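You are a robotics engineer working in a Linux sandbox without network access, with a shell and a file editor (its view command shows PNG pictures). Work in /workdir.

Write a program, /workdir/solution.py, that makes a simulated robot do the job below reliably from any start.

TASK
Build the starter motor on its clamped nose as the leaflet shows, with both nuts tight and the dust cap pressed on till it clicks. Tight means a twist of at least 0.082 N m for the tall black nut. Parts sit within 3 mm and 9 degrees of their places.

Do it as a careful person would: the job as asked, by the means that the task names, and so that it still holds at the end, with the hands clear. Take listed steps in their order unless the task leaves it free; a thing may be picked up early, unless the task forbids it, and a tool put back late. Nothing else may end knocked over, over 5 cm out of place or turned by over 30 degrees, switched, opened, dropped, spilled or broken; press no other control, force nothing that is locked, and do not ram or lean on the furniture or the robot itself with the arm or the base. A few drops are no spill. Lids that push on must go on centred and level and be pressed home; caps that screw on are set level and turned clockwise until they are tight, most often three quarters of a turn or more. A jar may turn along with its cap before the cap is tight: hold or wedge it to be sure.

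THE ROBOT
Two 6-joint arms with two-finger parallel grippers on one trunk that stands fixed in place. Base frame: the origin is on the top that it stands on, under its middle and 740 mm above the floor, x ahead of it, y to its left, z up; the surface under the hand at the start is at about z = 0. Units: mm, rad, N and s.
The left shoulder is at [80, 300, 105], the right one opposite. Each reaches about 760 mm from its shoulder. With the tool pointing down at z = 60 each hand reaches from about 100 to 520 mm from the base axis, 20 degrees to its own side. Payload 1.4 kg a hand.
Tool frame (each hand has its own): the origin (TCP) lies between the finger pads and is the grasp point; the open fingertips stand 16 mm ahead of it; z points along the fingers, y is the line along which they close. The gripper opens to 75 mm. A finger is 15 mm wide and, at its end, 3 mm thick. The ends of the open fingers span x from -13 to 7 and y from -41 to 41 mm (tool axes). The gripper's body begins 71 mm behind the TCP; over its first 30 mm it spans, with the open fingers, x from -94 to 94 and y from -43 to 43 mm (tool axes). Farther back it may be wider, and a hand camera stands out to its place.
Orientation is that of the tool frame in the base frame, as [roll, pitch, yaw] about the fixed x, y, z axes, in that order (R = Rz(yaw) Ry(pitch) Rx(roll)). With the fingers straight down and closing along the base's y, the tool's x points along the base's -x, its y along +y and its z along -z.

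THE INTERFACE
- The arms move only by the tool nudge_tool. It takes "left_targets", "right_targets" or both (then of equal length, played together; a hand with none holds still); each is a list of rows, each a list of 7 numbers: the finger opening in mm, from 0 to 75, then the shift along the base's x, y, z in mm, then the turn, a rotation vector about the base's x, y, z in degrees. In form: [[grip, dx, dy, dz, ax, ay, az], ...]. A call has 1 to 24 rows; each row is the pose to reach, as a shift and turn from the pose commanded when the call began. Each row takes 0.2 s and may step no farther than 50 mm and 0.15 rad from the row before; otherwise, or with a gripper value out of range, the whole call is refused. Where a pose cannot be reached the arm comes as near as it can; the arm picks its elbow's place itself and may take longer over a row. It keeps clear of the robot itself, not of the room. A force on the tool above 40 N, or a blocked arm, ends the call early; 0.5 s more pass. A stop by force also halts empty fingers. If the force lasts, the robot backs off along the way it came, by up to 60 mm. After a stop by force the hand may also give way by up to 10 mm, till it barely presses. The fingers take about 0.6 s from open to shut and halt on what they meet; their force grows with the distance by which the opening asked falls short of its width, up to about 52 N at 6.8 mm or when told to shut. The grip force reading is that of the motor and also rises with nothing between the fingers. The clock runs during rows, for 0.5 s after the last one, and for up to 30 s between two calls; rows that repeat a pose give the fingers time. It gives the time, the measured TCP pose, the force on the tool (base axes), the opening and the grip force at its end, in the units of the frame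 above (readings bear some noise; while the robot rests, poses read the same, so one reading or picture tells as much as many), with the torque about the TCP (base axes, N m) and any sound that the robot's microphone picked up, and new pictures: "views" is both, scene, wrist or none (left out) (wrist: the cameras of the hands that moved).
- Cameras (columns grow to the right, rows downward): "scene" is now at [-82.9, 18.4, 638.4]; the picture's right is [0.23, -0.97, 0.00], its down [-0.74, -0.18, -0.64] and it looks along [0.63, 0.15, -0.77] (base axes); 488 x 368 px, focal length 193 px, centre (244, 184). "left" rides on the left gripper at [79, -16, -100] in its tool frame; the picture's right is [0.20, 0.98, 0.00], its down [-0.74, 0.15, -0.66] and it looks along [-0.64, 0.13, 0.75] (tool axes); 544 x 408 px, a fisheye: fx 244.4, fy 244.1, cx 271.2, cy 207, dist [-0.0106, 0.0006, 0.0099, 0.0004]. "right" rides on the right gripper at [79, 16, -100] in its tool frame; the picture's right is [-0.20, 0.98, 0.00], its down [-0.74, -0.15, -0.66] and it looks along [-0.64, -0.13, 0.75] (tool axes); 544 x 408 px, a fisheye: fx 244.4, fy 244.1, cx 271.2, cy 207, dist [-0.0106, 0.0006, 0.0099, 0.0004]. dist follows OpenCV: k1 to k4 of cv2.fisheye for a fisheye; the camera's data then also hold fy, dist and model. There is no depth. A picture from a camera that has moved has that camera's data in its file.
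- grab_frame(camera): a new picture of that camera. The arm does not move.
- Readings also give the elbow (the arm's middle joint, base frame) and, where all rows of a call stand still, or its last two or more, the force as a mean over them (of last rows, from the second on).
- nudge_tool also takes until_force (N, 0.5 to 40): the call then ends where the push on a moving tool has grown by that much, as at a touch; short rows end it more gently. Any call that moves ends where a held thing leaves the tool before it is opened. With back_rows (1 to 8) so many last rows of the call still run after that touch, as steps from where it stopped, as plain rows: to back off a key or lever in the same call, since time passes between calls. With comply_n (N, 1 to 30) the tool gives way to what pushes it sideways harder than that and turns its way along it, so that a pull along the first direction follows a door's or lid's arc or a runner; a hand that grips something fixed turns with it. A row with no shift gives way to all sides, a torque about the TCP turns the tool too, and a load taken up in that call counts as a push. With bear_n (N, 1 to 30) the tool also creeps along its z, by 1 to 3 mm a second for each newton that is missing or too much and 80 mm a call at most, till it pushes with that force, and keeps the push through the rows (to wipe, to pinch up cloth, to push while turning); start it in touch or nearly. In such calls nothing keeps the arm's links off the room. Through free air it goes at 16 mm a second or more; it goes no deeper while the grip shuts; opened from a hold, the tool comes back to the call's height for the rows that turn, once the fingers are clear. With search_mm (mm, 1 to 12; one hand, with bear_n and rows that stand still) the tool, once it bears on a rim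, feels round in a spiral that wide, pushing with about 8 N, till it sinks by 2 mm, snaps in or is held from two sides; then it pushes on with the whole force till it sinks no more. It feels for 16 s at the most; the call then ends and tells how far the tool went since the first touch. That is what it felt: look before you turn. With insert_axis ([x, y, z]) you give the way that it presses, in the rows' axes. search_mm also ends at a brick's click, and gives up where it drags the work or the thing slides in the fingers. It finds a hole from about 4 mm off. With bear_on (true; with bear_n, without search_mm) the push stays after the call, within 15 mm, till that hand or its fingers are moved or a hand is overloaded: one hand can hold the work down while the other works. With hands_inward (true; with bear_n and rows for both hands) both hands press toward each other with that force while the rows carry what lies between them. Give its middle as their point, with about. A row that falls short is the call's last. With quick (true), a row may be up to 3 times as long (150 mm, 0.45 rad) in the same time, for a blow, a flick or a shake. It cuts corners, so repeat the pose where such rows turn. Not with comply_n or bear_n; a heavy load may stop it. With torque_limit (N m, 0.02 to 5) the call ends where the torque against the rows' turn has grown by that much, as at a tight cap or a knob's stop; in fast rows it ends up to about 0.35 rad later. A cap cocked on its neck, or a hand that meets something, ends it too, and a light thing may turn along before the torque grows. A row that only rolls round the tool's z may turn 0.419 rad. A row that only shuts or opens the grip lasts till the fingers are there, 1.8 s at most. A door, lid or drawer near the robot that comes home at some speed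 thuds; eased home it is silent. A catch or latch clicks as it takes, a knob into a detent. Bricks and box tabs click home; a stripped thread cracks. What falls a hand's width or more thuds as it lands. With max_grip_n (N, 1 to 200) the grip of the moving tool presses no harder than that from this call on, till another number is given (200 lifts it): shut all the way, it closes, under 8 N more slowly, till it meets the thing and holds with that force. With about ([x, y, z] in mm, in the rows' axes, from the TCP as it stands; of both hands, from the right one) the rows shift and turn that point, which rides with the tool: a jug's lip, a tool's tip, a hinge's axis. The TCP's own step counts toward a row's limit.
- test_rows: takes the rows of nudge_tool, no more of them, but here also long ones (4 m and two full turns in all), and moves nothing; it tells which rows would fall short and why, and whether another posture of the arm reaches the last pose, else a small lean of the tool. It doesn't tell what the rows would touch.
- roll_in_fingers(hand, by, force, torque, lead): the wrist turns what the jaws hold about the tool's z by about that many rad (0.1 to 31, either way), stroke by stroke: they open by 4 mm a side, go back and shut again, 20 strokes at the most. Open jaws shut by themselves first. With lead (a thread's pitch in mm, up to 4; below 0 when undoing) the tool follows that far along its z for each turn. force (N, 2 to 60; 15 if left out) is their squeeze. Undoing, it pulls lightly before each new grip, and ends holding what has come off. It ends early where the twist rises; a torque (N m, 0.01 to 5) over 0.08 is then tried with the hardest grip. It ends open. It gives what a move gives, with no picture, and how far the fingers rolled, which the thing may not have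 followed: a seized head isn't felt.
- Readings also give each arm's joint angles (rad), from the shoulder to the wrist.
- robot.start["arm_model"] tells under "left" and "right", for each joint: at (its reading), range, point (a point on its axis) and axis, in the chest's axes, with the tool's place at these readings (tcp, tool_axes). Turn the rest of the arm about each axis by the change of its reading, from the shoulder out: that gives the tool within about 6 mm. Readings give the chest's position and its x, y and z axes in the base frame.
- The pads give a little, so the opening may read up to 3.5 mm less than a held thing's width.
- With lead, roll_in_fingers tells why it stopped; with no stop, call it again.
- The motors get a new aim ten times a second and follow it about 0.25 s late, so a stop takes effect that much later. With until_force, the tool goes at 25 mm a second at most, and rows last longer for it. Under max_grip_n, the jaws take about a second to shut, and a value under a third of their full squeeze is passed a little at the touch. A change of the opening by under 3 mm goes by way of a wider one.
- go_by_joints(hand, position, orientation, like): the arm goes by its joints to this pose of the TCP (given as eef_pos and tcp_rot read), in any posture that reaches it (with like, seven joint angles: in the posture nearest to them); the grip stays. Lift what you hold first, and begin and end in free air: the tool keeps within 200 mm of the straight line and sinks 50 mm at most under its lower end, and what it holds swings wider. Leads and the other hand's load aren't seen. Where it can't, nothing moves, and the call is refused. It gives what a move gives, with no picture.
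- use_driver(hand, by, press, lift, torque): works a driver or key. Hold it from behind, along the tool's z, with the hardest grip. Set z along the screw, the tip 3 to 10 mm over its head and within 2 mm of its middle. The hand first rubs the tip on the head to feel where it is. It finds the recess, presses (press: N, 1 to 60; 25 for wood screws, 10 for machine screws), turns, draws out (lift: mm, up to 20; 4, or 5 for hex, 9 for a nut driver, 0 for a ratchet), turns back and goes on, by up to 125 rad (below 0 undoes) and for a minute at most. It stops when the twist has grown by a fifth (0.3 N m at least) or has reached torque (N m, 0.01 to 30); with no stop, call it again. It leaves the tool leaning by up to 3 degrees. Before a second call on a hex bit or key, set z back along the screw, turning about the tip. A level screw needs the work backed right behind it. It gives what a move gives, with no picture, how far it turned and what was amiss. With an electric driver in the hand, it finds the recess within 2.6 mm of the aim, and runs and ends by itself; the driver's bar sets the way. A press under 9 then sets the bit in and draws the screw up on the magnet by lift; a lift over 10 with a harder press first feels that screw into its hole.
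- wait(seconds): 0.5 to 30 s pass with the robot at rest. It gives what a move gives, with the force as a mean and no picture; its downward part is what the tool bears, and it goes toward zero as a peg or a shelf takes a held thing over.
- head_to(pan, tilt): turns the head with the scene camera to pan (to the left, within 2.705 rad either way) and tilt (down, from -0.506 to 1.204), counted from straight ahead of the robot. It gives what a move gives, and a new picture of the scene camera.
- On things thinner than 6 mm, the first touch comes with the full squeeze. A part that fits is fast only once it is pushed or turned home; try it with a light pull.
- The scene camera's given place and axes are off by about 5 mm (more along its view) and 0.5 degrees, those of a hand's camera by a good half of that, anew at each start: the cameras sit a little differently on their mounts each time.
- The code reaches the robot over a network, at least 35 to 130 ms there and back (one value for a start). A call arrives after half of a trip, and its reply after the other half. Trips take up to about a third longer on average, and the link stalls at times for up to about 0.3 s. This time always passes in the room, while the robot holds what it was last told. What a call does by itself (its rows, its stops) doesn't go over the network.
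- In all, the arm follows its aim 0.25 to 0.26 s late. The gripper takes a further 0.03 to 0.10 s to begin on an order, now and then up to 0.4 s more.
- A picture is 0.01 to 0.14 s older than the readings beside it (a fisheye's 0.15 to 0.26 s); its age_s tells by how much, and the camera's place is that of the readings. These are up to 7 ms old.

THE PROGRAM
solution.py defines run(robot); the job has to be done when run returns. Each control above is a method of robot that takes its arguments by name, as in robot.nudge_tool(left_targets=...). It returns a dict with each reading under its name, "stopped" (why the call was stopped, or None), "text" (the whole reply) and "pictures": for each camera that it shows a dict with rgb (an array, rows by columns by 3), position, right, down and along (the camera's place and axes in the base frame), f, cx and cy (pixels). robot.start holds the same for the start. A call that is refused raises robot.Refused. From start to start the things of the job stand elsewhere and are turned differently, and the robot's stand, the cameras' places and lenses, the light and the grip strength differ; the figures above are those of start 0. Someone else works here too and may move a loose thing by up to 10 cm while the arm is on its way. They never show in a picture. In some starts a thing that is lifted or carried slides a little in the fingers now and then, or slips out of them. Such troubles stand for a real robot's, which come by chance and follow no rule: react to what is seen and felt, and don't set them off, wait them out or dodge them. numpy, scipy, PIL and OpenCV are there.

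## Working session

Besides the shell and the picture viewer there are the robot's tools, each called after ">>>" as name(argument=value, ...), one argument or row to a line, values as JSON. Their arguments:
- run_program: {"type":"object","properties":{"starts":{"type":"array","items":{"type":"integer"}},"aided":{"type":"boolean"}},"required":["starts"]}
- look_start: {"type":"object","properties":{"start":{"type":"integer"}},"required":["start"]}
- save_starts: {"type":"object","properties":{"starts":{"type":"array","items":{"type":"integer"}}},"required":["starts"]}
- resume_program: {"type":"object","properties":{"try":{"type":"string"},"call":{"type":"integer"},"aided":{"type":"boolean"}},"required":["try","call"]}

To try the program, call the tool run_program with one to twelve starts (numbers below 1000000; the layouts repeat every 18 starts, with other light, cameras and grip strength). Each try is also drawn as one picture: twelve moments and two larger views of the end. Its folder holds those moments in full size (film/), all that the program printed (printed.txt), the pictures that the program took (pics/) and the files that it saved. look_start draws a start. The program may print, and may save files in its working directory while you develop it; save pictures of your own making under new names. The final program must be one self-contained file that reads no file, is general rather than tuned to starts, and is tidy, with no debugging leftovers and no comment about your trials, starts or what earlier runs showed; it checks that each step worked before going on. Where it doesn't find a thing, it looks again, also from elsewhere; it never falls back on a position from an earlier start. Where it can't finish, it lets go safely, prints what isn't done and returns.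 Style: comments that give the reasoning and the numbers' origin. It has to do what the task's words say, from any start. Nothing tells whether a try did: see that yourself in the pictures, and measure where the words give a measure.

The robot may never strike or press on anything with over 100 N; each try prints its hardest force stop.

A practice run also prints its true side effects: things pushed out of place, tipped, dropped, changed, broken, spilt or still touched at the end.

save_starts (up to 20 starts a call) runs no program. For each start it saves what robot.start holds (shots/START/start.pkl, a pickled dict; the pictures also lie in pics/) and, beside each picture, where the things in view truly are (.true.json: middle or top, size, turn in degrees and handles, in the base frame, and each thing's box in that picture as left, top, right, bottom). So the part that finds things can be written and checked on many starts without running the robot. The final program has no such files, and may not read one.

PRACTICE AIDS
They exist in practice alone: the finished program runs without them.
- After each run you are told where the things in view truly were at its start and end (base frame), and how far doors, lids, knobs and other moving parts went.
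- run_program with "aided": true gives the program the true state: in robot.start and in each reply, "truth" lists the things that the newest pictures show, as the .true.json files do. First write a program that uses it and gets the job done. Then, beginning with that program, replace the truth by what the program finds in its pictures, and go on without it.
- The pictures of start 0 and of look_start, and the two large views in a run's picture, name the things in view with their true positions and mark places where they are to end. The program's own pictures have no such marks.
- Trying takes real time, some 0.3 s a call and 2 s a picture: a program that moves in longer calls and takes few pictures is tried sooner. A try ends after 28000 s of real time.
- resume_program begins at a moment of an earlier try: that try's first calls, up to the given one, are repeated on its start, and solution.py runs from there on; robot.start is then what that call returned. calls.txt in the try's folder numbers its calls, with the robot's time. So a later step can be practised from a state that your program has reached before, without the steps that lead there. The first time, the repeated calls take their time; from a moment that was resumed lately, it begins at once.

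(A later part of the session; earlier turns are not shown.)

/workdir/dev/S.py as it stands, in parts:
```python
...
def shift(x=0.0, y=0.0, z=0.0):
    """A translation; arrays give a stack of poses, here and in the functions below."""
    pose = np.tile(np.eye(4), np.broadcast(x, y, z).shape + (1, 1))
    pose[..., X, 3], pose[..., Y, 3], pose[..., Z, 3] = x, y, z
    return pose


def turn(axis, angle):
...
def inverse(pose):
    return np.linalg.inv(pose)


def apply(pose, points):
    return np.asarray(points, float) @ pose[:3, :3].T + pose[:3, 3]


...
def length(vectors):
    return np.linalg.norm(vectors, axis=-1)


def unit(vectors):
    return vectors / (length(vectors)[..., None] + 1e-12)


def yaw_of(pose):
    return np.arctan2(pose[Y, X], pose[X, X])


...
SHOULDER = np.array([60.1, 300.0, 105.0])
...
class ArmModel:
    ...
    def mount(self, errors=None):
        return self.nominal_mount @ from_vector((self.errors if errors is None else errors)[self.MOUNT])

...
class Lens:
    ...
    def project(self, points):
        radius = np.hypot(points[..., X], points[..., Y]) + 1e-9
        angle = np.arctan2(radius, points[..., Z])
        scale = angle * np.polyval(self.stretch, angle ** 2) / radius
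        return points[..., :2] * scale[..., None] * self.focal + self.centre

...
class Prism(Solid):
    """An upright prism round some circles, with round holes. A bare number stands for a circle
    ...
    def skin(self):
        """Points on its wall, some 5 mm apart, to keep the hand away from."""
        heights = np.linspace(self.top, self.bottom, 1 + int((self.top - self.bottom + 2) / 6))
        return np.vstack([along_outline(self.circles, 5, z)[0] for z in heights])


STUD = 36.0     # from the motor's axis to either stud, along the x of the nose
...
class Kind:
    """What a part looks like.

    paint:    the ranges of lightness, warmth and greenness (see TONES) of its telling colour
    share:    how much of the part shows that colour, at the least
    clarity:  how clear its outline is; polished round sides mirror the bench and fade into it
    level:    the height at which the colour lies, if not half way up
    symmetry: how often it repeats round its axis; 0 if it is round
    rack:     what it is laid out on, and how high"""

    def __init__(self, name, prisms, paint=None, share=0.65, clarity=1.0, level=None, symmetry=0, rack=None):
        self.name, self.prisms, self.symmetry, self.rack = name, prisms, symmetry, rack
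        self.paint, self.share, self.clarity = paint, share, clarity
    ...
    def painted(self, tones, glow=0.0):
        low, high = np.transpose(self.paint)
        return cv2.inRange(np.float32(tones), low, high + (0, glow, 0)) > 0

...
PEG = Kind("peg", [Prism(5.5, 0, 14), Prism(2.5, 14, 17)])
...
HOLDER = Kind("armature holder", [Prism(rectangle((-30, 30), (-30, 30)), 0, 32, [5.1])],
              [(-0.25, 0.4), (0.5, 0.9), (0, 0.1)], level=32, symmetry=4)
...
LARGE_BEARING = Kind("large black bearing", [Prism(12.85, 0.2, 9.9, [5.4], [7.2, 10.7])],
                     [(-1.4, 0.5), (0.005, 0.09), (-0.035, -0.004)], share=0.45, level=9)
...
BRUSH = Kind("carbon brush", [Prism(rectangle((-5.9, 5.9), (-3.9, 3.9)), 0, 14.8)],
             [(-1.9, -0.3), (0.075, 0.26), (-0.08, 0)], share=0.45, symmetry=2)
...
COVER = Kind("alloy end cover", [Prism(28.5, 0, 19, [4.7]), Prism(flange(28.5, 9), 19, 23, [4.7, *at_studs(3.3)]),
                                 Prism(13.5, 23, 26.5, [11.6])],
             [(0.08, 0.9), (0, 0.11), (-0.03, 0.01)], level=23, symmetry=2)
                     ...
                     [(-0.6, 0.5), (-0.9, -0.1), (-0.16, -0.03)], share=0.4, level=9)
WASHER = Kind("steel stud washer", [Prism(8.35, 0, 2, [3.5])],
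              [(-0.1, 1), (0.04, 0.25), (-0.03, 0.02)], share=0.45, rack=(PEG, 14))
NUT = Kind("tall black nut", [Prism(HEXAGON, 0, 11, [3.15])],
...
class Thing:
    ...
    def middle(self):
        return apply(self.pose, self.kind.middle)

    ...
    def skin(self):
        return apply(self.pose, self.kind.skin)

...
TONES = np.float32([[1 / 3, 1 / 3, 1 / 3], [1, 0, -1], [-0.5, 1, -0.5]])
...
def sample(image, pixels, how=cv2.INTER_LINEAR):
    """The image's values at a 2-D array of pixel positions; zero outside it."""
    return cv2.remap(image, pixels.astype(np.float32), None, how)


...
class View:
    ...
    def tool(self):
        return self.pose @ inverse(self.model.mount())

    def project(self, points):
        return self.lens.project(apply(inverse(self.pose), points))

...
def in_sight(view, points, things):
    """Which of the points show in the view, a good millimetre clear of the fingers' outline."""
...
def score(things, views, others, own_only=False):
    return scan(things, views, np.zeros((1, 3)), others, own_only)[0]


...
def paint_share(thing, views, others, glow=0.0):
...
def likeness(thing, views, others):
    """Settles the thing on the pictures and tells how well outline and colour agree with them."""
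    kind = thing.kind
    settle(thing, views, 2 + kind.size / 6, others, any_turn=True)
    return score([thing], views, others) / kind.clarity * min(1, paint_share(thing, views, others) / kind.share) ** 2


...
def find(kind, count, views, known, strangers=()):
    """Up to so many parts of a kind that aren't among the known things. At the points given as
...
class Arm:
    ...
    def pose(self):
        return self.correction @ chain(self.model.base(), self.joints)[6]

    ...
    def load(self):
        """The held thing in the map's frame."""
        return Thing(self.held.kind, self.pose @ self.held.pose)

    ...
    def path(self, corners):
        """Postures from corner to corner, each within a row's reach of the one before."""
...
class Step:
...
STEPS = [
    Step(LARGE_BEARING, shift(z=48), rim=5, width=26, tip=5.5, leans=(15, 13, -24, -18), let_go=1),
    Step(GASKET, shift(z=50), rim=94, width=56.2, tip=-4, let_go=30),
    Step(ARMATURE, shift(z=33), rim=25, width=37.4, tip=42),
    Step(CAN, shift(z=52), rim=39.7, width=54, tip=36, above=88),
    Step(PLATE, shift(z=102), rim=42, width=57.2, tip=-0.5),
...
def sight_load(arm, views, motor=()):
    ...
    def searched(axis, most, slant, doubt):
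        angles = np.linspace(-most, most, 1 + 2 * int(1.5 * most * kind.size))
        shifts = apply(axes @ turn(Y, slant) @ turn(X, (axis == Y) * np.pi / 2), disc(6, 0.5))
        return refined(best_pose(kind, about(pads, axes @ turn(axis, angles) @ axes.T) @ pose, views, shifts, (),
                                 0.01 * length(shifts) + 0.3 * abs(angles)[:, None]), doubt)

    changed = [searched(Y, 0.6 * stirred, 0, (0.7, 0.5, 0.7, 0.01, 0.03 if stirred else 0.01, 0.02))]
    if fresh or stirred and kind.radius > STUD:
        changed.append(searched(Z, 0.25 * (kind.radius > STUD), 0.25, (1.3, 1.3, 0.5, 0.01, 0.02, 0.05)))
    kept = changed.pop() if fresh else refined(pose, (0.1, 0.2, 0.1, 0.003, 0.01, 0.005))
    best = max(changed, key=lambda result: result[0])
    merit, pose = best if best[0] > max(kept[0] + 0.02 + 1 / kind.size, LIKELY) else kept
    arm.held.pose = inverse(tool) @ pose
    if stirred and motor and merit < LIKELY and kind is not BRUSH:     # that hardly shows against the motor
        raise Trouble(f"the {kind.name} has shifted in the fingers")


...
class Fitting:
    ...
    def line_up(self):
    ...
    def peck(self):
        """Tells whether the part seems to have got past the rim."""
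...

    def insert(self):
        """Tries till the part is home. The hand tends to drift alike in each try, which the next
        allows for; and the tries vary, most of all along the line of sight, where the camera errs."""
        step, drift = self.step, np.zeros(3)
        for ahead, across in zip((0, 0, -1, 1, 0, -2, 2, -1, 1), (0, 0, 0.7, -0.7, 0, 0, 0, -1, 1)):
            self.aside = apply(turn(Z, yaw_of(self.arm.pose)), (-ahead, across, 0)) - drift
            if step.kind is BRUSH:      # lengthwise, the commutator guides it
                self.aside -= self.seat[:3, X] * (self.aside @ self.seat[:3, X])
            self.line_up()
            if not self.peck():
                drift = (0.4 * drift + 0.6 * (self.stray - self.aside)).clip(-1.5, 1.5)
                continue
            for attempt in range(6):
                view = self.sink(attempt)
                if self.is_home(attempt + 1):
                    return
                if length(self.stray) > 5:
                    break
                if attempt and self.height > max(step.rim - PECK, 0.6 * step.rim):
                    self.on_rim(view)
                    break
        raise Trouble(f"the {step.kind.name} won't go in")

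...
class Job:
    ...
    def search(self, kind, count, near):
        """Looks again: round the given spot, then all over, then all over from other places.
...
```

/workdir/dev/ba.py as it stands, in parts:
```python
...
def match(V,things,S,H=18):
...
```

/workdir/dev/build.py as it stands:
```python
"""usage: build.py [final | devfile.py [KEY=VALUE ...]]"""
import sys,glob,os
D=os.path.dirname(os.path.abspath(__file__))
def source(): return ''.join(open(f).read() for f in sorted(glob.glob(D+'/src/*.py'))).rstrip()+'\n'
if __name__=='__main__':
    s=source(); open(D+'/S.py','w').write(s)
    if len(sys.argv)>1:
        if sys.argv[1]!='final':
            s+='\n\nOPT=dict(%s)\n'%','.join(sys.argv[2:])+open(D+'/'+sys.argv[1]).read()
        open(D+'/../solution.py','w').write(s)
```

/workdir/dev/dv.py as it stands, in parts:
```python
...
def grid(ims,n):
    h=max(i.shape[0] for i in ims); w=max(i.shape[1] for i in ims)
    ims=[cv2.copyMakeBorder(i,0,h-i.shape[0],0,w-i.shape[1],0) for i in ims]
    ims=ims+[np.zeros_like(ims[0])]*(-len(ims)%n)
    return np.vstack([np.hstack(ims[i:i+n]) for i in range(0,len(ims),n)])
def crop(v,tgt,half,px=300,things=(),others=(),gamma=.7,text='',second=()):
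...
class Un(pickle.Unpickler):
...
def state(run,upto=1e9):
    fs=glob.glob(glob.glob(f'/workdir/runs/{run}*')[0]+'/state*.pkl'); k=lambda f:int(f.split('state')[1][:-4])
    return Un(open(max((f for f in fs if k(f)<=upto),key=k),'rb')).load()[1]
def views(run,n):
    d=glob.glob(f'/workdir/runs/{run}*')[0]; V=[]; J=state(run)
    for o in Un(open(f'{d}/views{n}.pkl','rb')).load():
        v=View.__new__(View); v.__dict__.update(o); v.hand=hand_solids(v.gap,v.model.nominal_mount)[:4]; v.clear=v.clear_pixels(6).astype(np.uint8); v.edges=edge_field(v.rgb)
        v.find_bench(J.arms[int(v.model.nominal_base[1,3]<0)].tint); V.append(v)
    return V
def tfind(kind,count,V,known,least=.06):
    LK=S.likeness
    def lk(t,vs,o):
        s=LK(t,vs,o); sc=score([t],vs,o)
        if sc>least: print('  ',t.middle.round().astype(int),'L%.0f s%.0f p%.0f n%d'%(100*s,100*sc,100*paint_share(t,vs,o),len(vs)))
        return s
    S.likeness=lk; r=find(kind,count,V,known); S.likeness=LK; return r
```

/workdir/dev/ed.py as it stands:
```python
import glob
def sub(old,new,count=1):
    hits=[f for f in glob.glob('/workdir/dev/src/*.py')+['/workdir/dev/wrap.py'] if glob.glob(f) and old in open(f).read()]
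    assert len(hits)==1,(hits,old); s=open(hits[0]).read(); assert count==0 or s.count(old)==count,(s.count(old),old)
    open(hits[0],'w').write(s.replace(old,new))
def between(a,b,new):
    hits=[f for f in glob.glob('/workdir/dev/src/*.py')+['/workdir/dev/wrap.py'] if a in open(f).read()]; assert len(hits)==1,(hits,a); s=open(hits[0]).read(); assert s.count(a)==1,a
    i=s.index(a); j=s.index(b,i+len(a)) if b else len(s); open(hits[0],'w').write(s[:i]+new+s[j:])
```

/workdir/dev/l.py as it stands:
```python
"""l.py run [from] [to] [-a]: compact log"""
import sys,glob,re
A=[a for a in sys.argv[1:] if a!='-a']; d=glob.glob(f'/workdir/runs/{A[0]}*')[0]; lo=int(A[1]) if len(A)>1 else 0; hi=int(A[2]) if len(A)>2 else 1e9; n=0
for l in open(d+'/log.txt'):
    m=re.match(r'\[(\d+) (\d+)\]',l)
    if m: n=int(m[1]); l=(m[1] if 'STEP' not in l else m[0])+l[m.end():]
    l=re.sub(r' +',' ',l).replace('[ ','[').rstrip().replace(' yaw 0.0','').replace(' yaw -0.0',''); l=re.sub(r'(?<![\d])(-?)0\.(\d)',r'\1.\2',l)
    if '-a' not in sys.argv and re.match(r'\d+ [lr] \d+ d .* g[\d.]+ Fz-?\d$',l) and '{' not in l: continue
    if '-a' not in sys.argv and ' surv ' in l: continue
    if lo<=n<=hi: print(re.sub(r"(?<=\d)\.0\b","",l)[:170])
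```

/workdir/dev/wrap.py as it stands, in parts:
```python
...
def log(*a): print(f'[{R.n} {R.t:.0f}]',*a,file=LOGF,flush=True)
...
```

```bash
cd /workdir/dev; export OMP_NUM_THREADS=1; cat > t11.py <<'E'
from dv import *
import sys,collections
P=collections.defaultdict(list)
def ld(d,n): return Un(open(f'{d}/dbg/{n:04d}.pkl','rb')).load()
for d in sorted(sum((glob.glob('/workdir/runs/'+a+'*') for a in sys.argv[1:]),[])):
    first=None
    for l in open(d+'/log.txt'):
        if 'STEP' in l: first=None; lo=None
        m=re.match(r'\[(\d+) \d+\]\s+(peck|sink|SEAT ok|load|plan)',l)
        if not m: continue
        n=int(m[1])
        if m[2]=='plan': lean=int(re.search(r'lean (\d+)',l)[1])
        if m[2]=='load' and lo is None: lo=np.array(re.findall(r'\[(.*?)\]',l)[1].split(),float); sc=re.search(r' s(\d+)',l)[1]
        if m[2]=='peck': first=first or n; lastp=n
        if m[2]=='sink': last=n
        if m[2]=='SEAT ok' and first:
            a=ld(d,first); b=ld(d,last); tool=b['pose']@inverse(b['model'].mount()); H=turn(Z,yaw_of(tool)+np.pi)[:3,:3]
            e=((tool@a['held'].pose-b['motor'][0].pose@b['step'].seat)[:3,3])@H
            P[a['step'].kind.name].append((round(e[0],1),d.split('start')[1],a['side'][0],lean,lo[0],a['held'].middle.round(1)[[0,2]].tolist(),sc))
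for k in ('steel stud washer','red thrust washer'):
    print(k); print(' | '.join(' '.join(map(str,r)) for r in sorted(P[k],key=lambda r:r[1])))
E
python t11.py 038 039
```

```text
steel stud washer
4.1 119 l 25 3.3 [-0.9, 14.9] 35 | 3.0 119 l 32 1.7 [-0.4, 13.2] 33 | 1.5 120 r 32 3.2 [-1.7, 13.6] 47 | 0.1 120 l 25 -0.4 [1.3, 12.6] 42 | 3.1 121 l 32 1.9 [-1.5, 12.8] 35 | 0.3 121 r 25 2.4 [-1.3, 13.0] 29 | 2.4 122 l 32 0.1 [0.5, 12.7] 48 | 0.1 122 l 32 -0.4 [1.3, 13.3] 43 | 2.8 123 l 25 1.7 [-0.2, 12.6] 45 | 1.6 123 l 25 1.8 [-1.0, 13.1] 42 | 0.8 124 l 25 -0.5 [1.3, 12.9] 38 | 3.3 124 l 25 -0.1 [-0.1, 12.6] 46 | 0.1 125 r 25 -1.2 [2.7, 12.3] 42 | -1.7 125 r 25 0.3 [0.4, 13.4] 32 | -0.1 127 r 25 0.1 [1.1, 12.7] 49 | 3.3 127 l 25 1.8 [-1.7, 12.6] 47 | -0.2 129 r 25 0.6 [0.0, 13.2] 40 | 0.4 129 r 25 -0.9 [2.0, 12.4] 36 | 2.0 131 l 25 2.3 [-2.0, 12.8] 39 | 3.1 131 l 25 1.4 [0.4, 12.5] 46 | -0.5 132 r 25 -0.3 [1.1, 12.8] 39 | -1.5 132 l 25 -0.6 [1.7, 13.0] 43 | 1.4 134 l 25 -0.6 [0.9, 11.9] 44 | -0.2 134 l 25 -1.1 [1.8, 12.5] 38 | -2.5 135 r 25 1.1 [-0.7, 12.6] 50 | 0.1 135 r 25 0.9 [1.0, 13.1] 33 | 0.3 139 l 25 1.2 [-0.5, 13.0] 30 | 2.2 140 l 32 0.7 [0.9, 12.7] 41 | 2.3 140 l 32 2.2 [0.4, 13.7] 50
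red thrust washer
-1.4 119 r 25 -0.2 [1.8, 12.6] 45 | 0.3 120 r 32 1.6 [1.2, 13.0] 48 | 1.5 121 l 25 1.7 [-0.5, 13.0] 44 | -1.8 122 r 32 3.0 [-0.0, 12.7] 39 | 0.3 123 l 25 2.6 [-1.8, 13.4] 54 | 0.5 124 l 25 0.7 [-0.0, 12.4] 44 | -2.9 125 r 25 -0.1 [0.1, 12.8] 51 | -1.5 127 r 25 0.2 [0.3, 12.7] 56 | -0.6 129 r 25 0.3 [0.8, 12.8] 53 | 0.4 131 l 25 0.3 [1.3, 12.0] 40 | -0.8 132 r 25 0.4 [0.7, 11.8] 44 | -0.4 134 l 25 1.3 [0.1, 13.2] 54 | -2.3 135 r 25 1.5 [-0.5, 13.4] 56 | -0.2 139 l 25 0.5 [0.5, 12.2] 55 | -1.2 140 r 32 2.5 [-1.8, 14.1] 45
```

```bash
cd /workdir/dev; export OMP_NUM_THREADS=1; cat > t11.py <<'E'
from dv import *
import sys,collections
P=[]
def ld(d,n): return Un(open(f'{d}/dbg/{n:04d}.pkl','rb')).load()
for d in sorted(sum((glob.glob('/workdir/runs/'+a+'*') for a in sys.argv[1:]),[])):
    first=None
    for l in open(d+'/log.txt'):
        if 'STEP' in l: first=None; lo=None
        m=re.match(r'\[(\d+) \d+\]\s+(peck|sink|SEAT ok|load|plan|like)',l)
        if not m: continue
        n=int(m[1])
        if m[2]=='plan': lean=int(re.search(r'lean (\d+)',l)[1])
        if m[2]=='like': at,dl=[np.array(x.split(),float) for x in re.findall(r'\[(.*?)\]',l)[1:3]]; nl=n
        if m[2]=='load' and lo is None: lo=np.array(re.findall(r'\[(.*?)\]',l)[1].split(),float)
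        if m[2]=='peck': first=first or n; lastp=n
        if m[2]=='sink': last=n
        if m[2]=='SEAT ok' and first:
            a=ld(d,first); b=ld(d,last); c=ld(d,nl); tool=b['pose']@inverse(b['model'].mount()); H=turn(Z,yaw_of(tool)+np.pi)[:3,:3]
            e=((tool@a['held'].pose-b['motor'][0].pose@b['step'].seat)[:3,3])@H; s=1 if a['side']=='left' else -1
            Hc=turn(Z,yaw_of(c['pose']@inverse(c['model'].mount()))+np.pi)[:3,:3]
            P.append((a['step'].kind.name,e[0],s,length(at[:2]-SHOULDER[:2]*(1,s)),lo[0],(dl@Hc)[0],lean,int(d.split('start')[1])))
pickle.dump(P,open('/workdir/tmp/P.pkl','wb'))
E
python t11.py 038 039; cat > t12.py <<'E'
import pickle,numpy as np
np.set_printoptions(suppress=True,linewidth=200,precision=2)
P=pickle.load(open('/workdir/tmp/P.pkl','rb'))
for sel in (('washer',),('nut','small'),('gasket','plate','cover','large','armature'),('carbon',)):
    Q=[p for p in P if any(s in p[0] for s in sel)]; K=sorted({p[0] for p in Q}); D=np.array([p[1:] for p in Q])
    A=np.c_[D[:,1],(D[:,2]-400)/100,D[:,3],D[:,4],[[p[0]==k for k in K] for p in Q]]; c=np.linalg.lstsq(A,D[:,0],rcond=None)[0]; r=D[:,0]-A@c
    print(sel,'side reach load like',c[:4],'+-',np.sqrt(np.diag(np.linalg.inv(A.T@A)))[:4]*r.std(),c[4:],'sd %.2f -> %.2f'%(D[:,0].std(),r.std()))
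E
python t12.py
```

```text
('washer',) side reach load like [0.15 0.08 0.54 0.44] +- [0.27 0.29 0.13 0.14] [-1.12 -0.19] sd 1.72 -> 0.90
('nut', 'small') side reach load like [-0.21  0.11  0.75  0.47] +- [0.15 0.14 0.14 0.11] [-1.03 -0.68] sd 1.12 -> 0.72
('gasket', 'plate', 'cover', 'large', 'armature') side reach load like [0.17 0.02 0.05 0.03] +- [0.09 0.09 0.06 0.04] [-0.45 -0.78 -0.77 -0.84  0.27] sd 0.74 -> 0.59
('carbon',) side reach load like [ 0.23  0.06 -0.14  0.16] +- [0.12 0.18 0.13 0.1 ] [0.16] sd 0.96 -> 0.86
```

```bash
cd /workdir/dev; export OMP_NUM_THREADS=1; cat > t12.py <<'E'
import pickle,numpy as np,glob,re
np.set_printoptions(suppress=True,linewidth=200,precision=2)
P=pickle.load(open('/workdir/tmp/P.pkl','rb'))
for sel in (('washer',),('nut','small'),('large',)):
    Q=[p for p in P if any(s in p[0] for s in sel)]; K=sorted({p[0] for p in Q}); D=np.array([p[1:] for p in Q])
    A=np.c_[D[:,3],[[p[0]==k for k in K] for p in Q]]; c=np.linalg.lstsq(A,D[:,0],rcond=None)[0]; r=D[:,0]-A@c
    print(sel,c,'sd %.2f -> %.2f'%(D[:,0].std(),r.std()))
C=[];K=[];F=[]
for d in sorted(glob.glob('/workdir/runs/03[89]*')):
    seq=[];done=False
    for l in open(d+'/log.txt'):
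        if 'STEP' in l: seq=[];done=False; name=l
        m=re.search(r' (peck|line_up) \S+ \[(.*?)\]',l)
        if m and not done:
            v=np.array(m[2].split(),float)
            if m[1]=='line_up':
                if len(seq)>=2: C.append(np.r_[seq[-1][:2],v[:2],len(seq)])
                if len(seq)==1: F.append(v[:2])
                seq.append(v)
            elif seq: K.append(np.r_[seq[-1][:2],v[:2]-seq[-1][:2],seq[-1][2]-v[2]>6.5]); done=True
C=np.array(C);K=np.array(K); print('first arrival',np.mean(F,0),np.std(F,0),len(F))
for k in (2,3):
  c=C[C[:,4]==k]
  for i in (0,1): p=np.polyfit(c[:,i],c[:,2+i],1); print(k,i,len(c),p,'sd before %.2f after %.2f'%(c[:,i].std(),c[:,2+i].std()))
for ok in (1,0): k=K[K[:,4]==ok]; print(ok,len(k),'hover',k[:,:2].mean(0),k[:,:2].std(0),'drift',k[:,2:4].mean(0),k[:,2:4].std(0))
E
python t12.py
```

```text
('washer',) [ 0.55 -1.28  0.65] sd 1.72 -> 1.36
('nut', 'small') [ 0.77 -1.13 -0.83] sd 1.12 -> 0.95
('large',) [ 0.18 -0.91] sd 0.40 -> 0.37
first arrival [-0.78 -0.01] [0.9  1.04] 249
2 0 165 [0.4  0.13] sd before 0.95 after 0.83
2 1 165 [ 0.33 -0.02] sd before 1.24 after 0.72
3 0 79 [0.36 0.12] sd before 1.04 after 0.78
3 1 79 [ 0.47 -0.04] sd before 0.94 after 0.76
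1 171 hover [-0.11 -0.08] [0.57 0.52] drift [-0.08  0.02] [0.83 0.62]
0 78 hover [-0.17  0.02] [0.61 0.65] drift [ 0.73 -0.01] [1.17 0.53]
```

```bash
cd /workdir/dev; export OMP_NUM_THREADS=1; rm -f ../tmp/a.png; cat > t8.py <<'E'
from dv import *
run='039_start139'; J=state(run,875); V=views(run,903); p=np.array([267.5,25.9,1]); ims=[]
V=sorted(V,key=lambda v:length(v.eye-p))
for v in V[:6]:
    ring=p+np.array([[6*np.cos(a),6*np.sin(a),1] for a in np.arange(12)*.52]); far=p+(ring-p)*2.5
    f=lambda q:np.round(sample(np.float32(v.tones),v.project(q)[None])[0].mean(0),3).tolist()
    print(['%.2f'%x for x in f(ring)],['%.2f'%x for x in f(far)],'%.0f'%length(v.eye-p)); ims.append(crop(v,p,25,200))
V0=views(run,[int(f.split('views')[1][:-4]) for f in sorted(glob.glob(f'/workdir/runs/{run}/views??.pkl'))][0]); p=np.array([195.4,-211,15])
for v in sorted(V0,key=lambda v:length(v.eye-p))[:6]: ims.append(crop(v,p,25,200))
cv2.imwrite('/workdir/tmp/a.png',grid(ims,6))
t=Thing(WASHER,shift(267.5,25.9,0)); print(likeness(t,V[:4],J.motor),score([t],V[:4],J.motor),t.middle)
E
python t8.py
```

```text
['0.07', '0.02', '-0.01'] ['-0.02', '-0.00', '0.00'] 331
['0.06', '0.02', '-0.01'] ['-0.01', '-0.00', '0.00'] 331
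['0.17', '0.01', '-0.01'] ['-0.02', '-0.00', '0.00'] 332
['0.15', '0.01', '-0.01'] ['-0.02', '-0.00', '0.00'] 337
['0.25', '0.04', '-0.00'] ['-0.01', '0.00', '-0.00'] 343
['0.27', '0.04', '-0.00'] ['-0.00', '0.00', '0.00'] 348
0.0 0.5669997771208083 [269.6  25.0   1.0]
```

View /workdir/tmp/a.png

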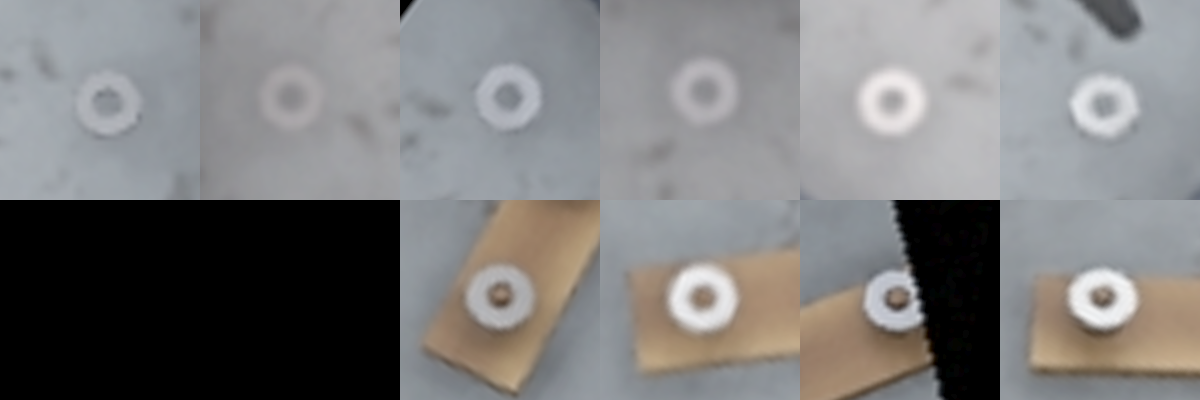

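```bash
cd /workdir/dev; export OMP_NUM_THREADS=1; cat > e1.py <<'E'
from ed import *
sub('''        low, high = np.transpose(self.paint)
        return cv2.inRange(np.float32(tones), low, high + (0, glow, 0)) > 0''','''        return np.any([cv2.inRange(np.float32(tones), low, high + (0, glow, 0))
                       for low, high in np.reshape(self.paint, (-1, 3, 2)).swapaxes(1, 2)], 0)''')
sub("(see TONES) of its telling colour\n","(see TONES) of its telling colours\n")
sub('''WASHER = Kind("steel stud washer", [Prism(8.35, 0, 2, [3.5])],
              [(-0.1, 1), (0.04, 0.25), (-0.03, 0.02)], share=0.45, rack=(PEG, 14))''','''WASHER = Kind("steel stud washer", [Prism(8.35, 0, 2, [3.5])],       # over wood it looks warmer
              [[(-0.1, 1), (0.04, 0.25), (-0.03, 0.02)], [(0.05, 1), (0.003, 0.04), (-0.03, 0.002)]],
              share=0.45, clarity=0.8, rack=(PEG, 14))''')
sub("changed.append(searched(Z, 0.25 * (kind.radius > STUD), 0.25, (1.3, 1.3, 0.5, 0.01, 0.02, 0.05)))",
'''# Where a small round part shows farther ahead than expected, it mostly sits higher instead.
        slant = 0.9 if kind.size < 12 and kind is not BRUSH else 0.25
        changed.append(searched(Z, 0.25 * (kind.radius > STUD), slant, (1.3, 1.3, 0.5, 0.01, 0.02, 0.05)))''')
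between("    def insert(self):","            for attempt in range(6):",'''    def insert(self):
        """Tries till the part is home; about two tries in three get in. The hand tends to drift
        alike on each way down, which the next allows for. Later tries vary the way in which the
        camera errs most: along the line of sight, or sideways for a brush, which the commutator
        guides lengthwise. A thin part gets more tries, since it is hard to take up again."""
        step, drift = self.step, np.zeros(3)
        for trial in (0, 0, 0, -1, 1, 0, -2, 2, -1, 1) * (3 if step.kind.rack else 1):
            if step.kind is BRUSH:
                self.aside = self.seat[:3, Y] * (0.6 * trial - drift @ self.seat[:3, Y])
            else:
                self.aside = trial * unit(self.arm.pose[:3, X] * (-1, -1, 0)) - drift
            self.line_up()
            before = self.arm.pose
            if not self.peck():
                drift = (0.5 * drift + 0.5 * (self.arm.pose - before)[:3, 3] * (1, 1, 0)).clip(-1.5, 1.5)
                continue
''')
E
python e1.py && python build.py && cat > t8.py <<'E'
from dv import *
run='039_start139'; J=state(run,875); V=views(run,903)
print([t.middle for t in tfind(WASHER,1,V,J.motor+J.racks+J.loose)])
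for d in sorted(glob.glob('/workdir/runs/03[689]*')):
    run=os.path.basename(d); n=min(int(f.split('views')[1][:-4]) for f in glob.glob(d+'/views*.pkl')); V=views(run,n); J=state(run,n)
    known=J.motor+[t for t in J.racks if t.kind is not PEG]+[t for t in J.loose if t.kind.size>WASHER.size]; M=[]; LK=S.likeness
    def lk(t,vs,o): s=LK(t,vs,o); M.append(round(100*s)); return s
    S.likeness=lk; r=find(WASHER,3,V,known); S.likeness=LK
    print(run[-3:],[(i,m) for i,m in enumerate(M) if m>8],end=' ; ')
E
python t8.py
```

```text
   [268  24  15] L35 s28 p61 n4
[array([267.6,  23.8,  15.0])]
108 [(0, 88), (1, 86), (3, 30), (4, 18), (6, 14), (7, 10), (8, 18), (11, 16), (12, 9), (13, 23), (14, 16), (16, 12), (17, 16), (19, 15), (20, 13), (21, 17), (22, 13), (25, 11), (27, 9)] ; 110 [(0, 88), (1, 82), (2, 19), (4, 17), (5, 9), (6, 13), (7, 15), (8, 14), (13, 12), (14, 12), (15, 9), (17, 13), (19, 12), (20, 17), (21, 16), (22, 11), (25, 15), (26, 31), (27, 10)] ; 112 [(0, 84), (1, 89), (4, 16), (5, 10), (6, 17), (7, 10), (8, 16), (10, 11), (11, 9), (13, 14), (14, 12), (20, 9), (21, 10), (22, 46)] ; 113 [(0, 84), (1, 87), (2, 9), (3, 15), (4, 13), (6, 14), (8, 9), (9, 13), (10, 14), (12, 14), (15, 13), (17, 11), (20, 13), (24, 12)] ; 115 [(0, 87), (1, 82), (3, 15), (4, 20), (5, 10), (6, 10), (8, 14), (10, 15), (12, 15), (13, 13), (14, 12), (15, 16), (16, 16), (20, 14), (22, 14), (23, 9), (25, 38)] ; 118 [(0, 81), (1, 83), (2, 18), (3, 10), (4, 10), (5, 18), (6, 11), (7, 13), (10, 12), (13, 10), (14, 12), (15, 11), (17, 11), (18, 13), (19, 14), (22, 10), (26, 12), (27, 12)] ; 117 [(0, 81), (1, 81), (2, 32), (3, 16), (4, 11), (6, 16), (7, 12), (10, 29), (12, 20), (13, 16), (16, 11), (19, 43)] ; 119 [(0, 87), (1, 83), (2, 9), (3, 14), (4, 17), (5, 13), (6, 12), (8, 15), (10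, 16), (12, 19), (14, 13), (15, 14), (17, 11), (19, 33)] ; 120 [(0, 87), (1, 89), (2, 22), (4, 13), (5, 21), (7, 13), (8, 16), (11, 15), (13, 14), (14, 13), (18, 13), (20, 9), (22, 10), (23, 11), (25, 11)] ; 121 [(0, 81), (1, 83), (3, 17), (4, 12), (5, 16), (6, 10), (8, 13), (9, 11), (14, 12), (16, 14)] ; 122 [(0, 84), (1, 82), (3, 16), (4, 10), (6, 13), (7, 13), (8, 15), (9, 31), (10, 12), (11, 25), (14, 11), (15, 11), (24, 10), (25, 9)] ; 123 [(0, 82), (1, 85), (2, 15), (4, 9), (5, 11), (6, 19), (7, 11), (11, 29), (12, 11), (13, 12), (14, 14), (16, 12), (22, 16), (26, 13)] ; 124 [(0, 90), (1, 89), (2, 9), (3, 11), (4, 14), (5, 16), (7, 24), (8, 17), (9, 13), (11, 19), (12, 9), (14, 14), (16, 10), (18, 12), (23, 11)] ; 125 [(0, 92), (1, 88), (3, 13), (4, 11), (5, 9), (6, 15), (7, 11), (8, 11), (12, 15), (14, 12), (15, 15), (16, 49)] ; 127 [(0, 84), (1, 83), (5, 16), (6, 9), (7, 12), (8, 10), (11, 12), (19, 9), (21, 9)] ; 129 [(0, 88), (1, 84), (2, 14), (4, 12), (5, 11), (7, 11), (9, 16), (10, 15), (11, 15), (14, 13), (15, 11)] ; 131 [(0, 85), (1, 84), (2, 18), (3, 10), (4, 17), (5, 9), (6, 11), (7, 12), (9, 16), (13, 9), (15, 13), (20, 9), (22, 12)] ; 132 [(0, 83), (1, 87), (3, 13), (4, 15), (6, 18), (7, 10), (8, 13), (9, 18), (10, 17), (11, 14), (14, 15), (15, 9), (16, 9), (17, 14), (21, 9), (27, 12)] ; 134 [(0, 83), (1, 80), (2, 14), (4, 13), (5, 15), (6, 13), (9, 11), (10, 12), (11, 11), (13, 9), (14, 9), (18, 9), (22, 11)] ; 135 [(0, 88), (1, 90), (2, 10), (3, 14), (4, 10), (5, 17), (6, 14), (7, 11), (9, 16), (14, 14), (16, 9), (20, 11), (21, 43)] ; 139 [(0, 82), (1, 83), (2, 10), (3, 11), (4, 11), (5, 17), (6, 12), (8, 12), (9, 14), (16, 13), (19, 16), (26, 9)] ; 140 [(0, 81), (1, 80), (2, 17), (5, 13), (6, 10), (8, 18), (9, 10), (11, 14), (12, 12), (13, 11), (14,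 12), (15, 12), (21, 9)] ; 
```

```bash
cd /workdir/dev; python l.py 039_start129 80 440 | grep -v "BARRED\|line_up" | cut -c1-110 | head -50; grep -h "FELL" /workdir/runs/039*/log.txt | sed 's/.*approached as far as the arm can//' | cut -c1-130
```

```text
[84 84] STEP 0 large black bearing cpu 23
84 PRINT Trying again: no hand can bring the large black bearing to its place
[84 84] STEP 0 large black bearing cpu 25
112 find large black bearing 7
175 find large black bearing 26
202 find large black bearing 7
265 find large black bearing 26 [433 -429 5]
267 plan 0 right cost 2.5 lean 13
271 like [433.2 -428.5 5] [.1 .3 .0] 0 L20 s20 p18
271 PRINT Trying again: the large black bearing isn't where it was
[271 350] STEP 0 large black bearing cpu 38
293 find large black bearing 7 [434 -427 5]
295 plan 0 right cost 2.1 lean 13
299 like [433.6 -428.6 5] [-.7 -1.1 .0] 0 L19 s19 p6
299 PRINT Trying again: the large black bearing isn't where it was
[299 385] STEP 0 large black bearing cpu 41
321 find large black bearing 7
384 find large black bearing 26 [488 -12 5]
400 plan 0 left cost 2 lean 40 RELAY [165 15 5]
405 like [500.5 -7.5 5] [12.4 4.1 .0] 0 L3 s3 p0
405 PRINT Trying again: the large black bearing isn't where it was
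[405 501] STEP 0 large black bearing cpu 51
431 find large black bearing 7 [497 79 5]
: row 1 (row 1: the arm would meet the other arm; short by 11.0 mm and 0.0 rad) right joints allow a turn about th
: row 1 (row 1: the arm would meet the robot's body; short by 7.0 mm and 0.0 rad) right_eef_pos: [231.2, -348.4, 3
: row 1 (row 1: the arm would meet the robot's body; short by 11.0 mm and 0.0 rad) right_eef_pos: [222.3, -335.7, 
```

```bash
cd /workdir/dev; export OMP_NUM_THREADS=1; python l.py 039_start129 80 84 -a | grep -i "large"; for a in "127 120 128" "132 234 241" "140 125 133"; do python l.py 039_start$a -a | grep -v BARRED | cut -c1-90; done; rm -f ../tmp/a.png; cat > t8.py <<'E'
from dv import *
run='039_start129'; J=state(run,84); V=views(run,84); p=np.array([490,-10,5]); ims=[]
print([t.middle for t in tfind(LARGE_BEARING,1,V,J.motor+J.racks+[t for t in J.loose if t.kind.size>14])])
V=[v for v in sorted(V,key=lambda v:length(v.eye-p)) if in_sight(v,p[None],[]).all()]
for v in V[:6]:
    ring=p+np.array([[9*np.cos(a),9*np.sin(a),4] for a in np.arange(12)*.52])
    f=lambda q:np.round(sample(np.float32(v.tones),v.project(q)[None])[0].mean(0),3).tolist()
    print(['%.3f'%x for x in f(ring)],'%.0f'%length(v.eye-p)); ims.append(crop(v,p,25,200))
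cv2.imwrite('/workdir/tmp/a.png',grid(ims,6))
t=Thing(LARGE_BEARING,shift(490,-10,0)); print(likeness(t,V[:4],J.motor),score([t],V[:4],J.motor),t.middle)
E
python t8.py
```

```text
84 surv large black bearing 28 [434 -429 5]
[84 84] STEP 0 large black bearing cpu 23
84 PRINT Trying again: no hand can bring the large black bearing to its place
[84 84] STEP 0 large black bearing cpu 25
120 r 2 d [.0 .0 .0] 0 g68.2 Fz-2
123 r 30 d [-65.1 606.4 -232.2] 123 g68.2 Fz1
124 like [173 247.2 12] [1 -.7 .0] -0 L50 s50 p98
125 r 4 d [1.3 1.7 -20.3] 0 g68.2 Fz2
126 FELL 239, -.365] right_elbow: [108.8, -107.2, 299] right hand out of reach, approached
126 PRINT Trying again: the right arm fell short
[126 145] STEP 1 green starter gasket cpu 24
128 plan 1 right cost 1.7 lean 40
236 l 28 d [-108.4 -194.1 -239.3] 176 g69 Fz2
237 like [104.6 150.4 4.5] [-.5 1 .0] -0 L48 s48 p55
238 l 4 d [-.7 -.1 -20.6] 1 g69 Fz1
239 FELL 8, .997, -1.95] left_elbow: [28.1, 340.1, 359] left hand out of reach, approached
239 PRINT Trying again: the left arm fell short
[239 259] STEP 4 brown brush plate cpu 35
129 l 36 d [-121.7 201.3 -126.3] 173 g68 Fz2
130 like [198.8 289.7 12] [.2 3.2 .0] -0 L54 s54 p98
131 FELL , 2.037, 1.777] left_elbow: [-36.9, 328, 340] left hand out of reach, approached 
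131 PRINT Trying again: the left arm fell short
[131 149] STEP 1 green starter gasket cpu 26
   [490 -14   5] L11 s33 p26 n4
   [299 107   5] L3 s21 p17 n4
   [-15  11   5] L6 s6 p43 n4
   [207  17   5] L4 s29 p16 n4
   [ 280 -165    5] L6 s22 p23 n4
   [ 336 -283    5] L2 s20 p13 n4
   [ 434 -429    5] L21 s28 p39 n4
[array([ 433.8, -428.9,    5.0])]
['0.048', '0.003', '-0.007'] 352
['0.108', '0.001', '-0.006'] 359
['0.018', '-0.002', '-0.016'] 383
['0.032', '0.007', '-0.012'] 390
['-0.017', '0.000', '-0.015'] 396
['-0.038', '0.010', '-0.015'] 406
0.061666447281431815 0.39282372063343507 [492.2 -12.0   5.0]
```

View /workdir/tmp/a.png

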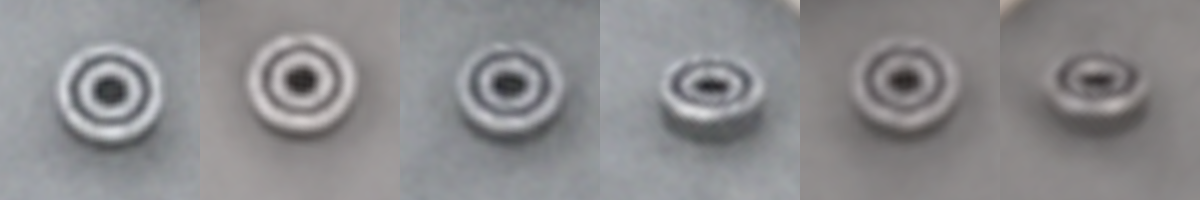

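```bash
cd /workdir/dev; export OMP_NUM_THREADS=1; cat > t13.py <<'E'
"""margins of find over saved surveys: t13.py half kinds..."""
from dv import *
import sys,collections
exec(open('over.py').read())
out=collections.defaultdict(list); S.CERTAIN=9
ds=[d for d in sorted(glob.glob('/workdir/runs/0[3-9]*')) if glob.glob(d+'/views??.pkl') and os.path.basename(d)>'035']
for d in ds[int(sys.argv[1])::2]:
    run=os.path.basename(d); n=min(int(f.split('views')[1][:-4]) for f in glob.glob(d+'/views*.pkl')); V=views(run,n); J=state(run,n)
    if run=='039_start129': [t for t in J.loose if t.kind is LARGE_BEARING][0].pose=shift(491,-12,0)
    for kind in dict.fromkeys(s.kind for s in STEPS):
        if sys.argv[2:] and not any(a in kind.name for a in sys.argv[2:]): continue
        true=[t for t in J.loose if t.kind is kind]; big=[t for t in J.loose if t.kind.size>kind.size]
        known=J.motor+[t for t in J.racks if t.kind is HOLDER or any(length((t.pose-b.pose)[:2,3])<1 for b in big)]+big; M=[]; LK=S.likeness
        def lk(t,vs,o): s=LK(t,vs,o); M.append((t.middle,t.lying,s,paint_share(t,vs,o))); return s
        S.likeness=lk; r=find(kind,len(true),V,known); S.likeness=LK
        for t in true:
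            m=[(s,i,p) for i,(c,l,s,p) in enumerate(M) if length(c-t.middle)<5 and l==t.lying] or [(0,99,0)]
            out[kind.name].append((*max(m),max([s for c,l,s,p in M if all(length((c-u.middle)[:2])>1.3*kind.size for u in true)]+[0]),any(length(x.middle-t.middle)<5 and x.lying==t.lying for x in r),int(run.split('start')[1])))
pickle.dump(dict(out),open(f'/workdir/tmp/F{sys.argv[1]}.pkl','wb'))
E
cat > t14.py <<'E'
import pickle,numpy as np
A,B=[pickle.load(open(f'/workdir/tmp/F{i}.pkl','rb')) for i in (0,1)]; f=lambda a:(100*a).round().astype(int).tolist()
for k in A:
    r=np.array(A[k]+B[k]); print('%-14s'%k[-14:],'merit',f(np.sort(r[:,0])[:4]),'rank',np.sort(r[:,1])[-3:].astype(int).tolist(),'paint',f(np.sort(r[:,2])[:4]),'false',f(np.unique(r[:,3])[-3:]),'wrong',r[r[:,4]==0,5].astype(int).tolist())
E
echo "" > over.py; time (python t13.py 0 & python t13.py 1; wait); python t14.py
```

```text
Traceback (most recent call last):
  File "/workdir/dev/t13.py", line 9, in <module>
    if run=='039_start129': [t for t in J.loose if t.kind is LARGE_BEARING][0].pose=shift(491,-12,0)
                            ~~~~~~~~~~~~~~~~~~~~~~~~~~~~~~~~~~~~~~~~~~~~~~~^^^
IndexError: list index out of range

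real	6m31.896s
user	11m31.188s
sys	0m1.492s
Traceback (most recent call last):
  File "/workdir/dev/t14.py", line 2, in <module>
    A,B=[pickle.load(open(f'/workdir/tmp/F{i}.pkl','rb')) for i in (0,1)]; f=lambda a:(100*a).round().astype(int).tolist()
                     ~~~~^^^^^^^^^^^^^^^^^^^^^^^^^^^^^^^
FileNotFoundError: [Errno 2] No such file or directory: '/workdir/tmp/F0.pkl'
```

```bash
cd /workdir/dev; export OMP_NUM_THREADS=1; sed -i "s/if run=='039_start129': .*/if run=='039_start129': J.loose.append(Thing(LARGE_BEARING,shift(491,-12,0)))/" t13.py; (python t13.py 0 > /dev/null 2>&1 &) ; cat > t8.py <<'E'
from dv import *
ds=[d for d in sorted(glob.glob('/workdir/runs/03[689]*'))]
for d in ds:
    run=os.path.basename(d); n=min(int(f.split('views')[1][:-4]) for f in glob.glob(d+'/views*.pkl')); V=views(run,n); J=state(run,n)
    if run=='039_start129': J.loose.append(Thing(LARGE_BEARING,shift(491,-12,0)))
    row=run[-3:]
    for kind in (LARGE_BEARING,COVER):
        t=[t for t in J.loose if t.kind is kind][0]; inner = apply(t.pose, 0.75 * kind.skin[::1 + len(kind.skin) // 150] + 0.25 * kind.mark)
        W=[v for v in sorted(V,key=lambda v:length(v.eye-t.middle)) if in_sight(v,inner,[]).mean()>.8][:4]
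        T=np.vstack([sample(np.float32(v.tones),v.project(inner)[None])[0] for v in W]); row+=' '+str((np.percentile(T,[15,50,85],axis=0).T*[[100],[1000],[1000]]).round().astype(int).tolist()).replace(' ','')
    print(row)
E
python t8.py; sed -n '/^TONES/,/^def /p' src/d_views.py | head -20; grep -n "def find_bench" -A22 src/d_views.py; wait; sleep 240; python t14.py
```

```text
108 [[-35,-27,-10],[9,19,32],[-21,-17,-13]] [[20,33,41],[19,23,30],[-11,-9,-6]]
110 [[-12,-4,4],[11,20,35],[-15,-11,-5]] [[20,26,39],[23,29,44],[-12,-9,-7]]
112 [[-52,-40,-26],[19,29,38],[-22,-16,-8]] [[14,31,37],[27,34,43],[-14,-10,-6]]
113 [[-52,-34,-5],[-7,10,30],[-27,-18,-8]] [[28,40,48],[35,38,42],[-13,-11,-10]]
115 [[-34,-25,-7],[13,23,58],[-20,-12,-8]] [[23,39,45],[35,41,54],[-12,-9,-1]]
118 [[-29,-13,0],[-21,9,34],[-24,-15,-4]] [[15,27,34],[49,65,72],[-13,-7,-2]]
117 [[-46,-32,-12],[21,42,57],[-25,-16,-9]] [[23,28,33],[16,25,62],[-12,-8,-5]]
119 [[-26,-9,5],[11,63,82],[-14,-6,3]] [[20,26,34],[16,70,76],[-9,-7,-4]]
120 [[-29,-13,-1],[15,28,42],[-20,-14,-8]] [[24,37,43],[38,43,48],[-13,-10,-7]]
121 [[-48,-29,-1],[-16,16,47],[-22,-16,-9]] [[11,25,33],[10,16,25],[-12,-9,-5]]
122 [[-17,-5,5],[10,21,34],[-19,-9,-4]] [[17,28,37],[14,20,28],[-12,-8,-3]]
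123 [[-59,-29,-5],[-20,4,28],[-28,-19,-11]] [[25,33,42],[14,34,56],[-14,-11,-7]]
124 [[-43,-19,2],[21,29,41],[-16,-11,-3]] [[15,27,34],[11,15,20],[-10,-7,-4]]
125 [[-47,-34,-14],[10,20,54],[-30,-21,-13]] [[25,34,41],[19,28,45],[-12,-9,-6]]
127 [[-54,-44,-17],[11,25,52],[-32,-25,-15]] [[23,36,48],[24,31,40],[-10,-7,-4]]
129 [[-22,-5,11],[-10,1,17],[-18,-10,-2]] [[16,22,34],[14,27,65],[-12,-8,-5]]
131 [[-54,-39,-9],[-32,-5,21],[-29,-22,-16]] [[19,31,41],[13,18,22],[-13,-9,-7]]
132 [[-13,-5,8],[17,28,38],[-14,-8,-3]] [[16,29,37],[16,22,29],[-11,-8,-6]]
134 [[-53,-36,-5],[17,27,44],[-25,-14,-4]] [[16,31,41],[37,44,50],[-15,-11,-8]]
135 [[-38,-24,-9],[24,42,63],[-17,-9,-4]] [[20,24,34],[12,22,65],[-12,-9,-6]]
139 [[-39,-27,-8],[3,28,46],[-23,-18,-7]] [[12,26,33],[15,20,27],[-10,-8,-6]]
140 [[-13,-1,7],[26,35,47],[-16,-7,-1]] [[25,39,48],[31,35,40],[-12,-8,-5]]
TONES = np.float32([[1 / 3, 1 / 3, 1 / 3], [1, 0, -1], [-0.5, 1, -0.5]])


def map_grid(cell, z=0.0):
94:    def find_bench(self, tint):
95-        """Marks the pixels that show bare bench, and restates the tones as against the bench's.
96-
97-        The bench's warmth varies by about 0.015; that of the greyest part lies 0.06 above it."""
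98-        tones = self.raw_tones() - np.float32([0, *tint])
99-        bench = (self.clear > 0) & (abs(tones[..., 1]) < 0.035) & (abs(tones[..., 2]) < 0.02)
100-        tones[..., 0] -= np.median(tones[bench if bench.sum() > 500 else self.clear > 0, 0])
101-        bench = grown(bench & (abs(tones[..., 0] + 0.15) < 0.5), -1)[..., None]
102-        tones -= blur(tones * bench, 20) / (blur(bench[..., 0], 20)[..., None] + 0.01)
103-        self.tones = tones.astype(np.float16)
104-        self.bench = (self.clear > 0) & (abs(tones + (0.1, 0, 0)) < (0.35, 0.04, 0.025)).all(2)
105-
106-    def ground_pixels(self, cell, z=0.0):
107-        """Where the map's cells show in the picture, and how many mm a pixel spans there."""
108-        coarse = map_grid(6, z)
109-        size = ((MAP_HIGH - MAP_LOW)[::-1] / cell).round().astype(int)
110-        grain = length(coarse - self.eye) ** 2 / max(self.eye[Z] - z, 1) / self.lens.focal[0]
111-        return (cv2.resize(self.project(coarse).astype(np.float32), size),
112-                cv2.resize(grain.astype(np.float32), size))
113-
114-    def texture(self, cell, rough):
115-        """The bench's mottling seen from straight above, and its sharpness (zero if unseen).
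116-Traceback (most recent call last):
  File "/workdir/dev/t14.py", line 2, in <module>
    A,B=[pickle.load(open(f'/workdir/tmp/F{i}.pkl','rb')) for i in (0,1)]; f=lambda a:(100*a).round().astype(int).tolist()
                     ~~~~^^^^^^^^^^^^^^^^^^^^^^^^^^^^^^^
FileNotFoundError: [Errno 2] No such file or directory: '/workdir/tmp/F0.pkl'
```

```bash
cd /workdir/dev; export OMP_NUM_THREADS=1; while pgrep -f t13.py >/dev/null; do sleep 3; [ -f ../tmp/F0.pkl ] && break; done; python t14.py; echo "LARGE_BEARING.paint=[(-1.4, 0.5), (-0.035, 0.09), (-0.04, -0.004)]" > over.py;  (python t13.py 0 large & python t13.py 1 large; wait); python t14.py
```

```text
 black bearing merit [11, 29, 33, 34] rank [0, 0, 2] paint [26, 36, 38, 44] false [32, 33, 33] wrong [129]
starter gasket merit [55, 57, 60, 61] rank [0, 0, 0] paint [99, 99, 99, 99] false [1, 2, 2] wrong []
arter armature merit [31, 34, 36, 56] rank [4, 4, 5] paint [48, 49, 50, 68] false [4, 4, 4] wrong []
ack magnet can merit [19, 28, 29, 48] rank [0, 0, 0] paint [55, 57, 68, 69] false [13, 15, 15] wrong []
wn brush plate merit [56, 56, 57, 57] rank [0, 0, 0] paint [79, 80, 81, 82] false [29, 31, 32] wrong []
carbon brush   merit [35, 39, 40, 41] rank [3, 3, 3] paint [55, 56, 57, 58] false [18, 19, 21] wrong []
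 thrust washer merit [38, 39, 39, 40] rank [0, 0, 0] paint [98, 98, 98, 98] false [0] wrong []
lloy end cover merit [45, 46, 48, 49] rank [0, 0, 0] paint [71, 86, 87, 87] false [1, 4, 4] wrong []
l blue bearing merit [30, 32, 33, 33] rank [0, 0, 0] paint [49, 54, 56, 73] false [8, 9, 12] wrong []
el stud washer merit [80, 80, 80, 81] rank [1, 1, 1] paint [85, 89, 90, 90] false [30, 31, 32] wrong []
tall black nut merit [37, 37, 38, 38] rank [1, 1, 1] paint [47, 53, 57, 58] false [14, 15, 32] wrong []
range dust cap merit [69, 70, 70, 70] rank [0, 0, 0] paint [89, 100, 100, 100] false [7, 7, 7] wrong []
 black bearing merit [35, 38, 38, 39] rank [0, 0, 2] paint [68, 71, 80, 81] false [32, 33, 33] wrong []
```

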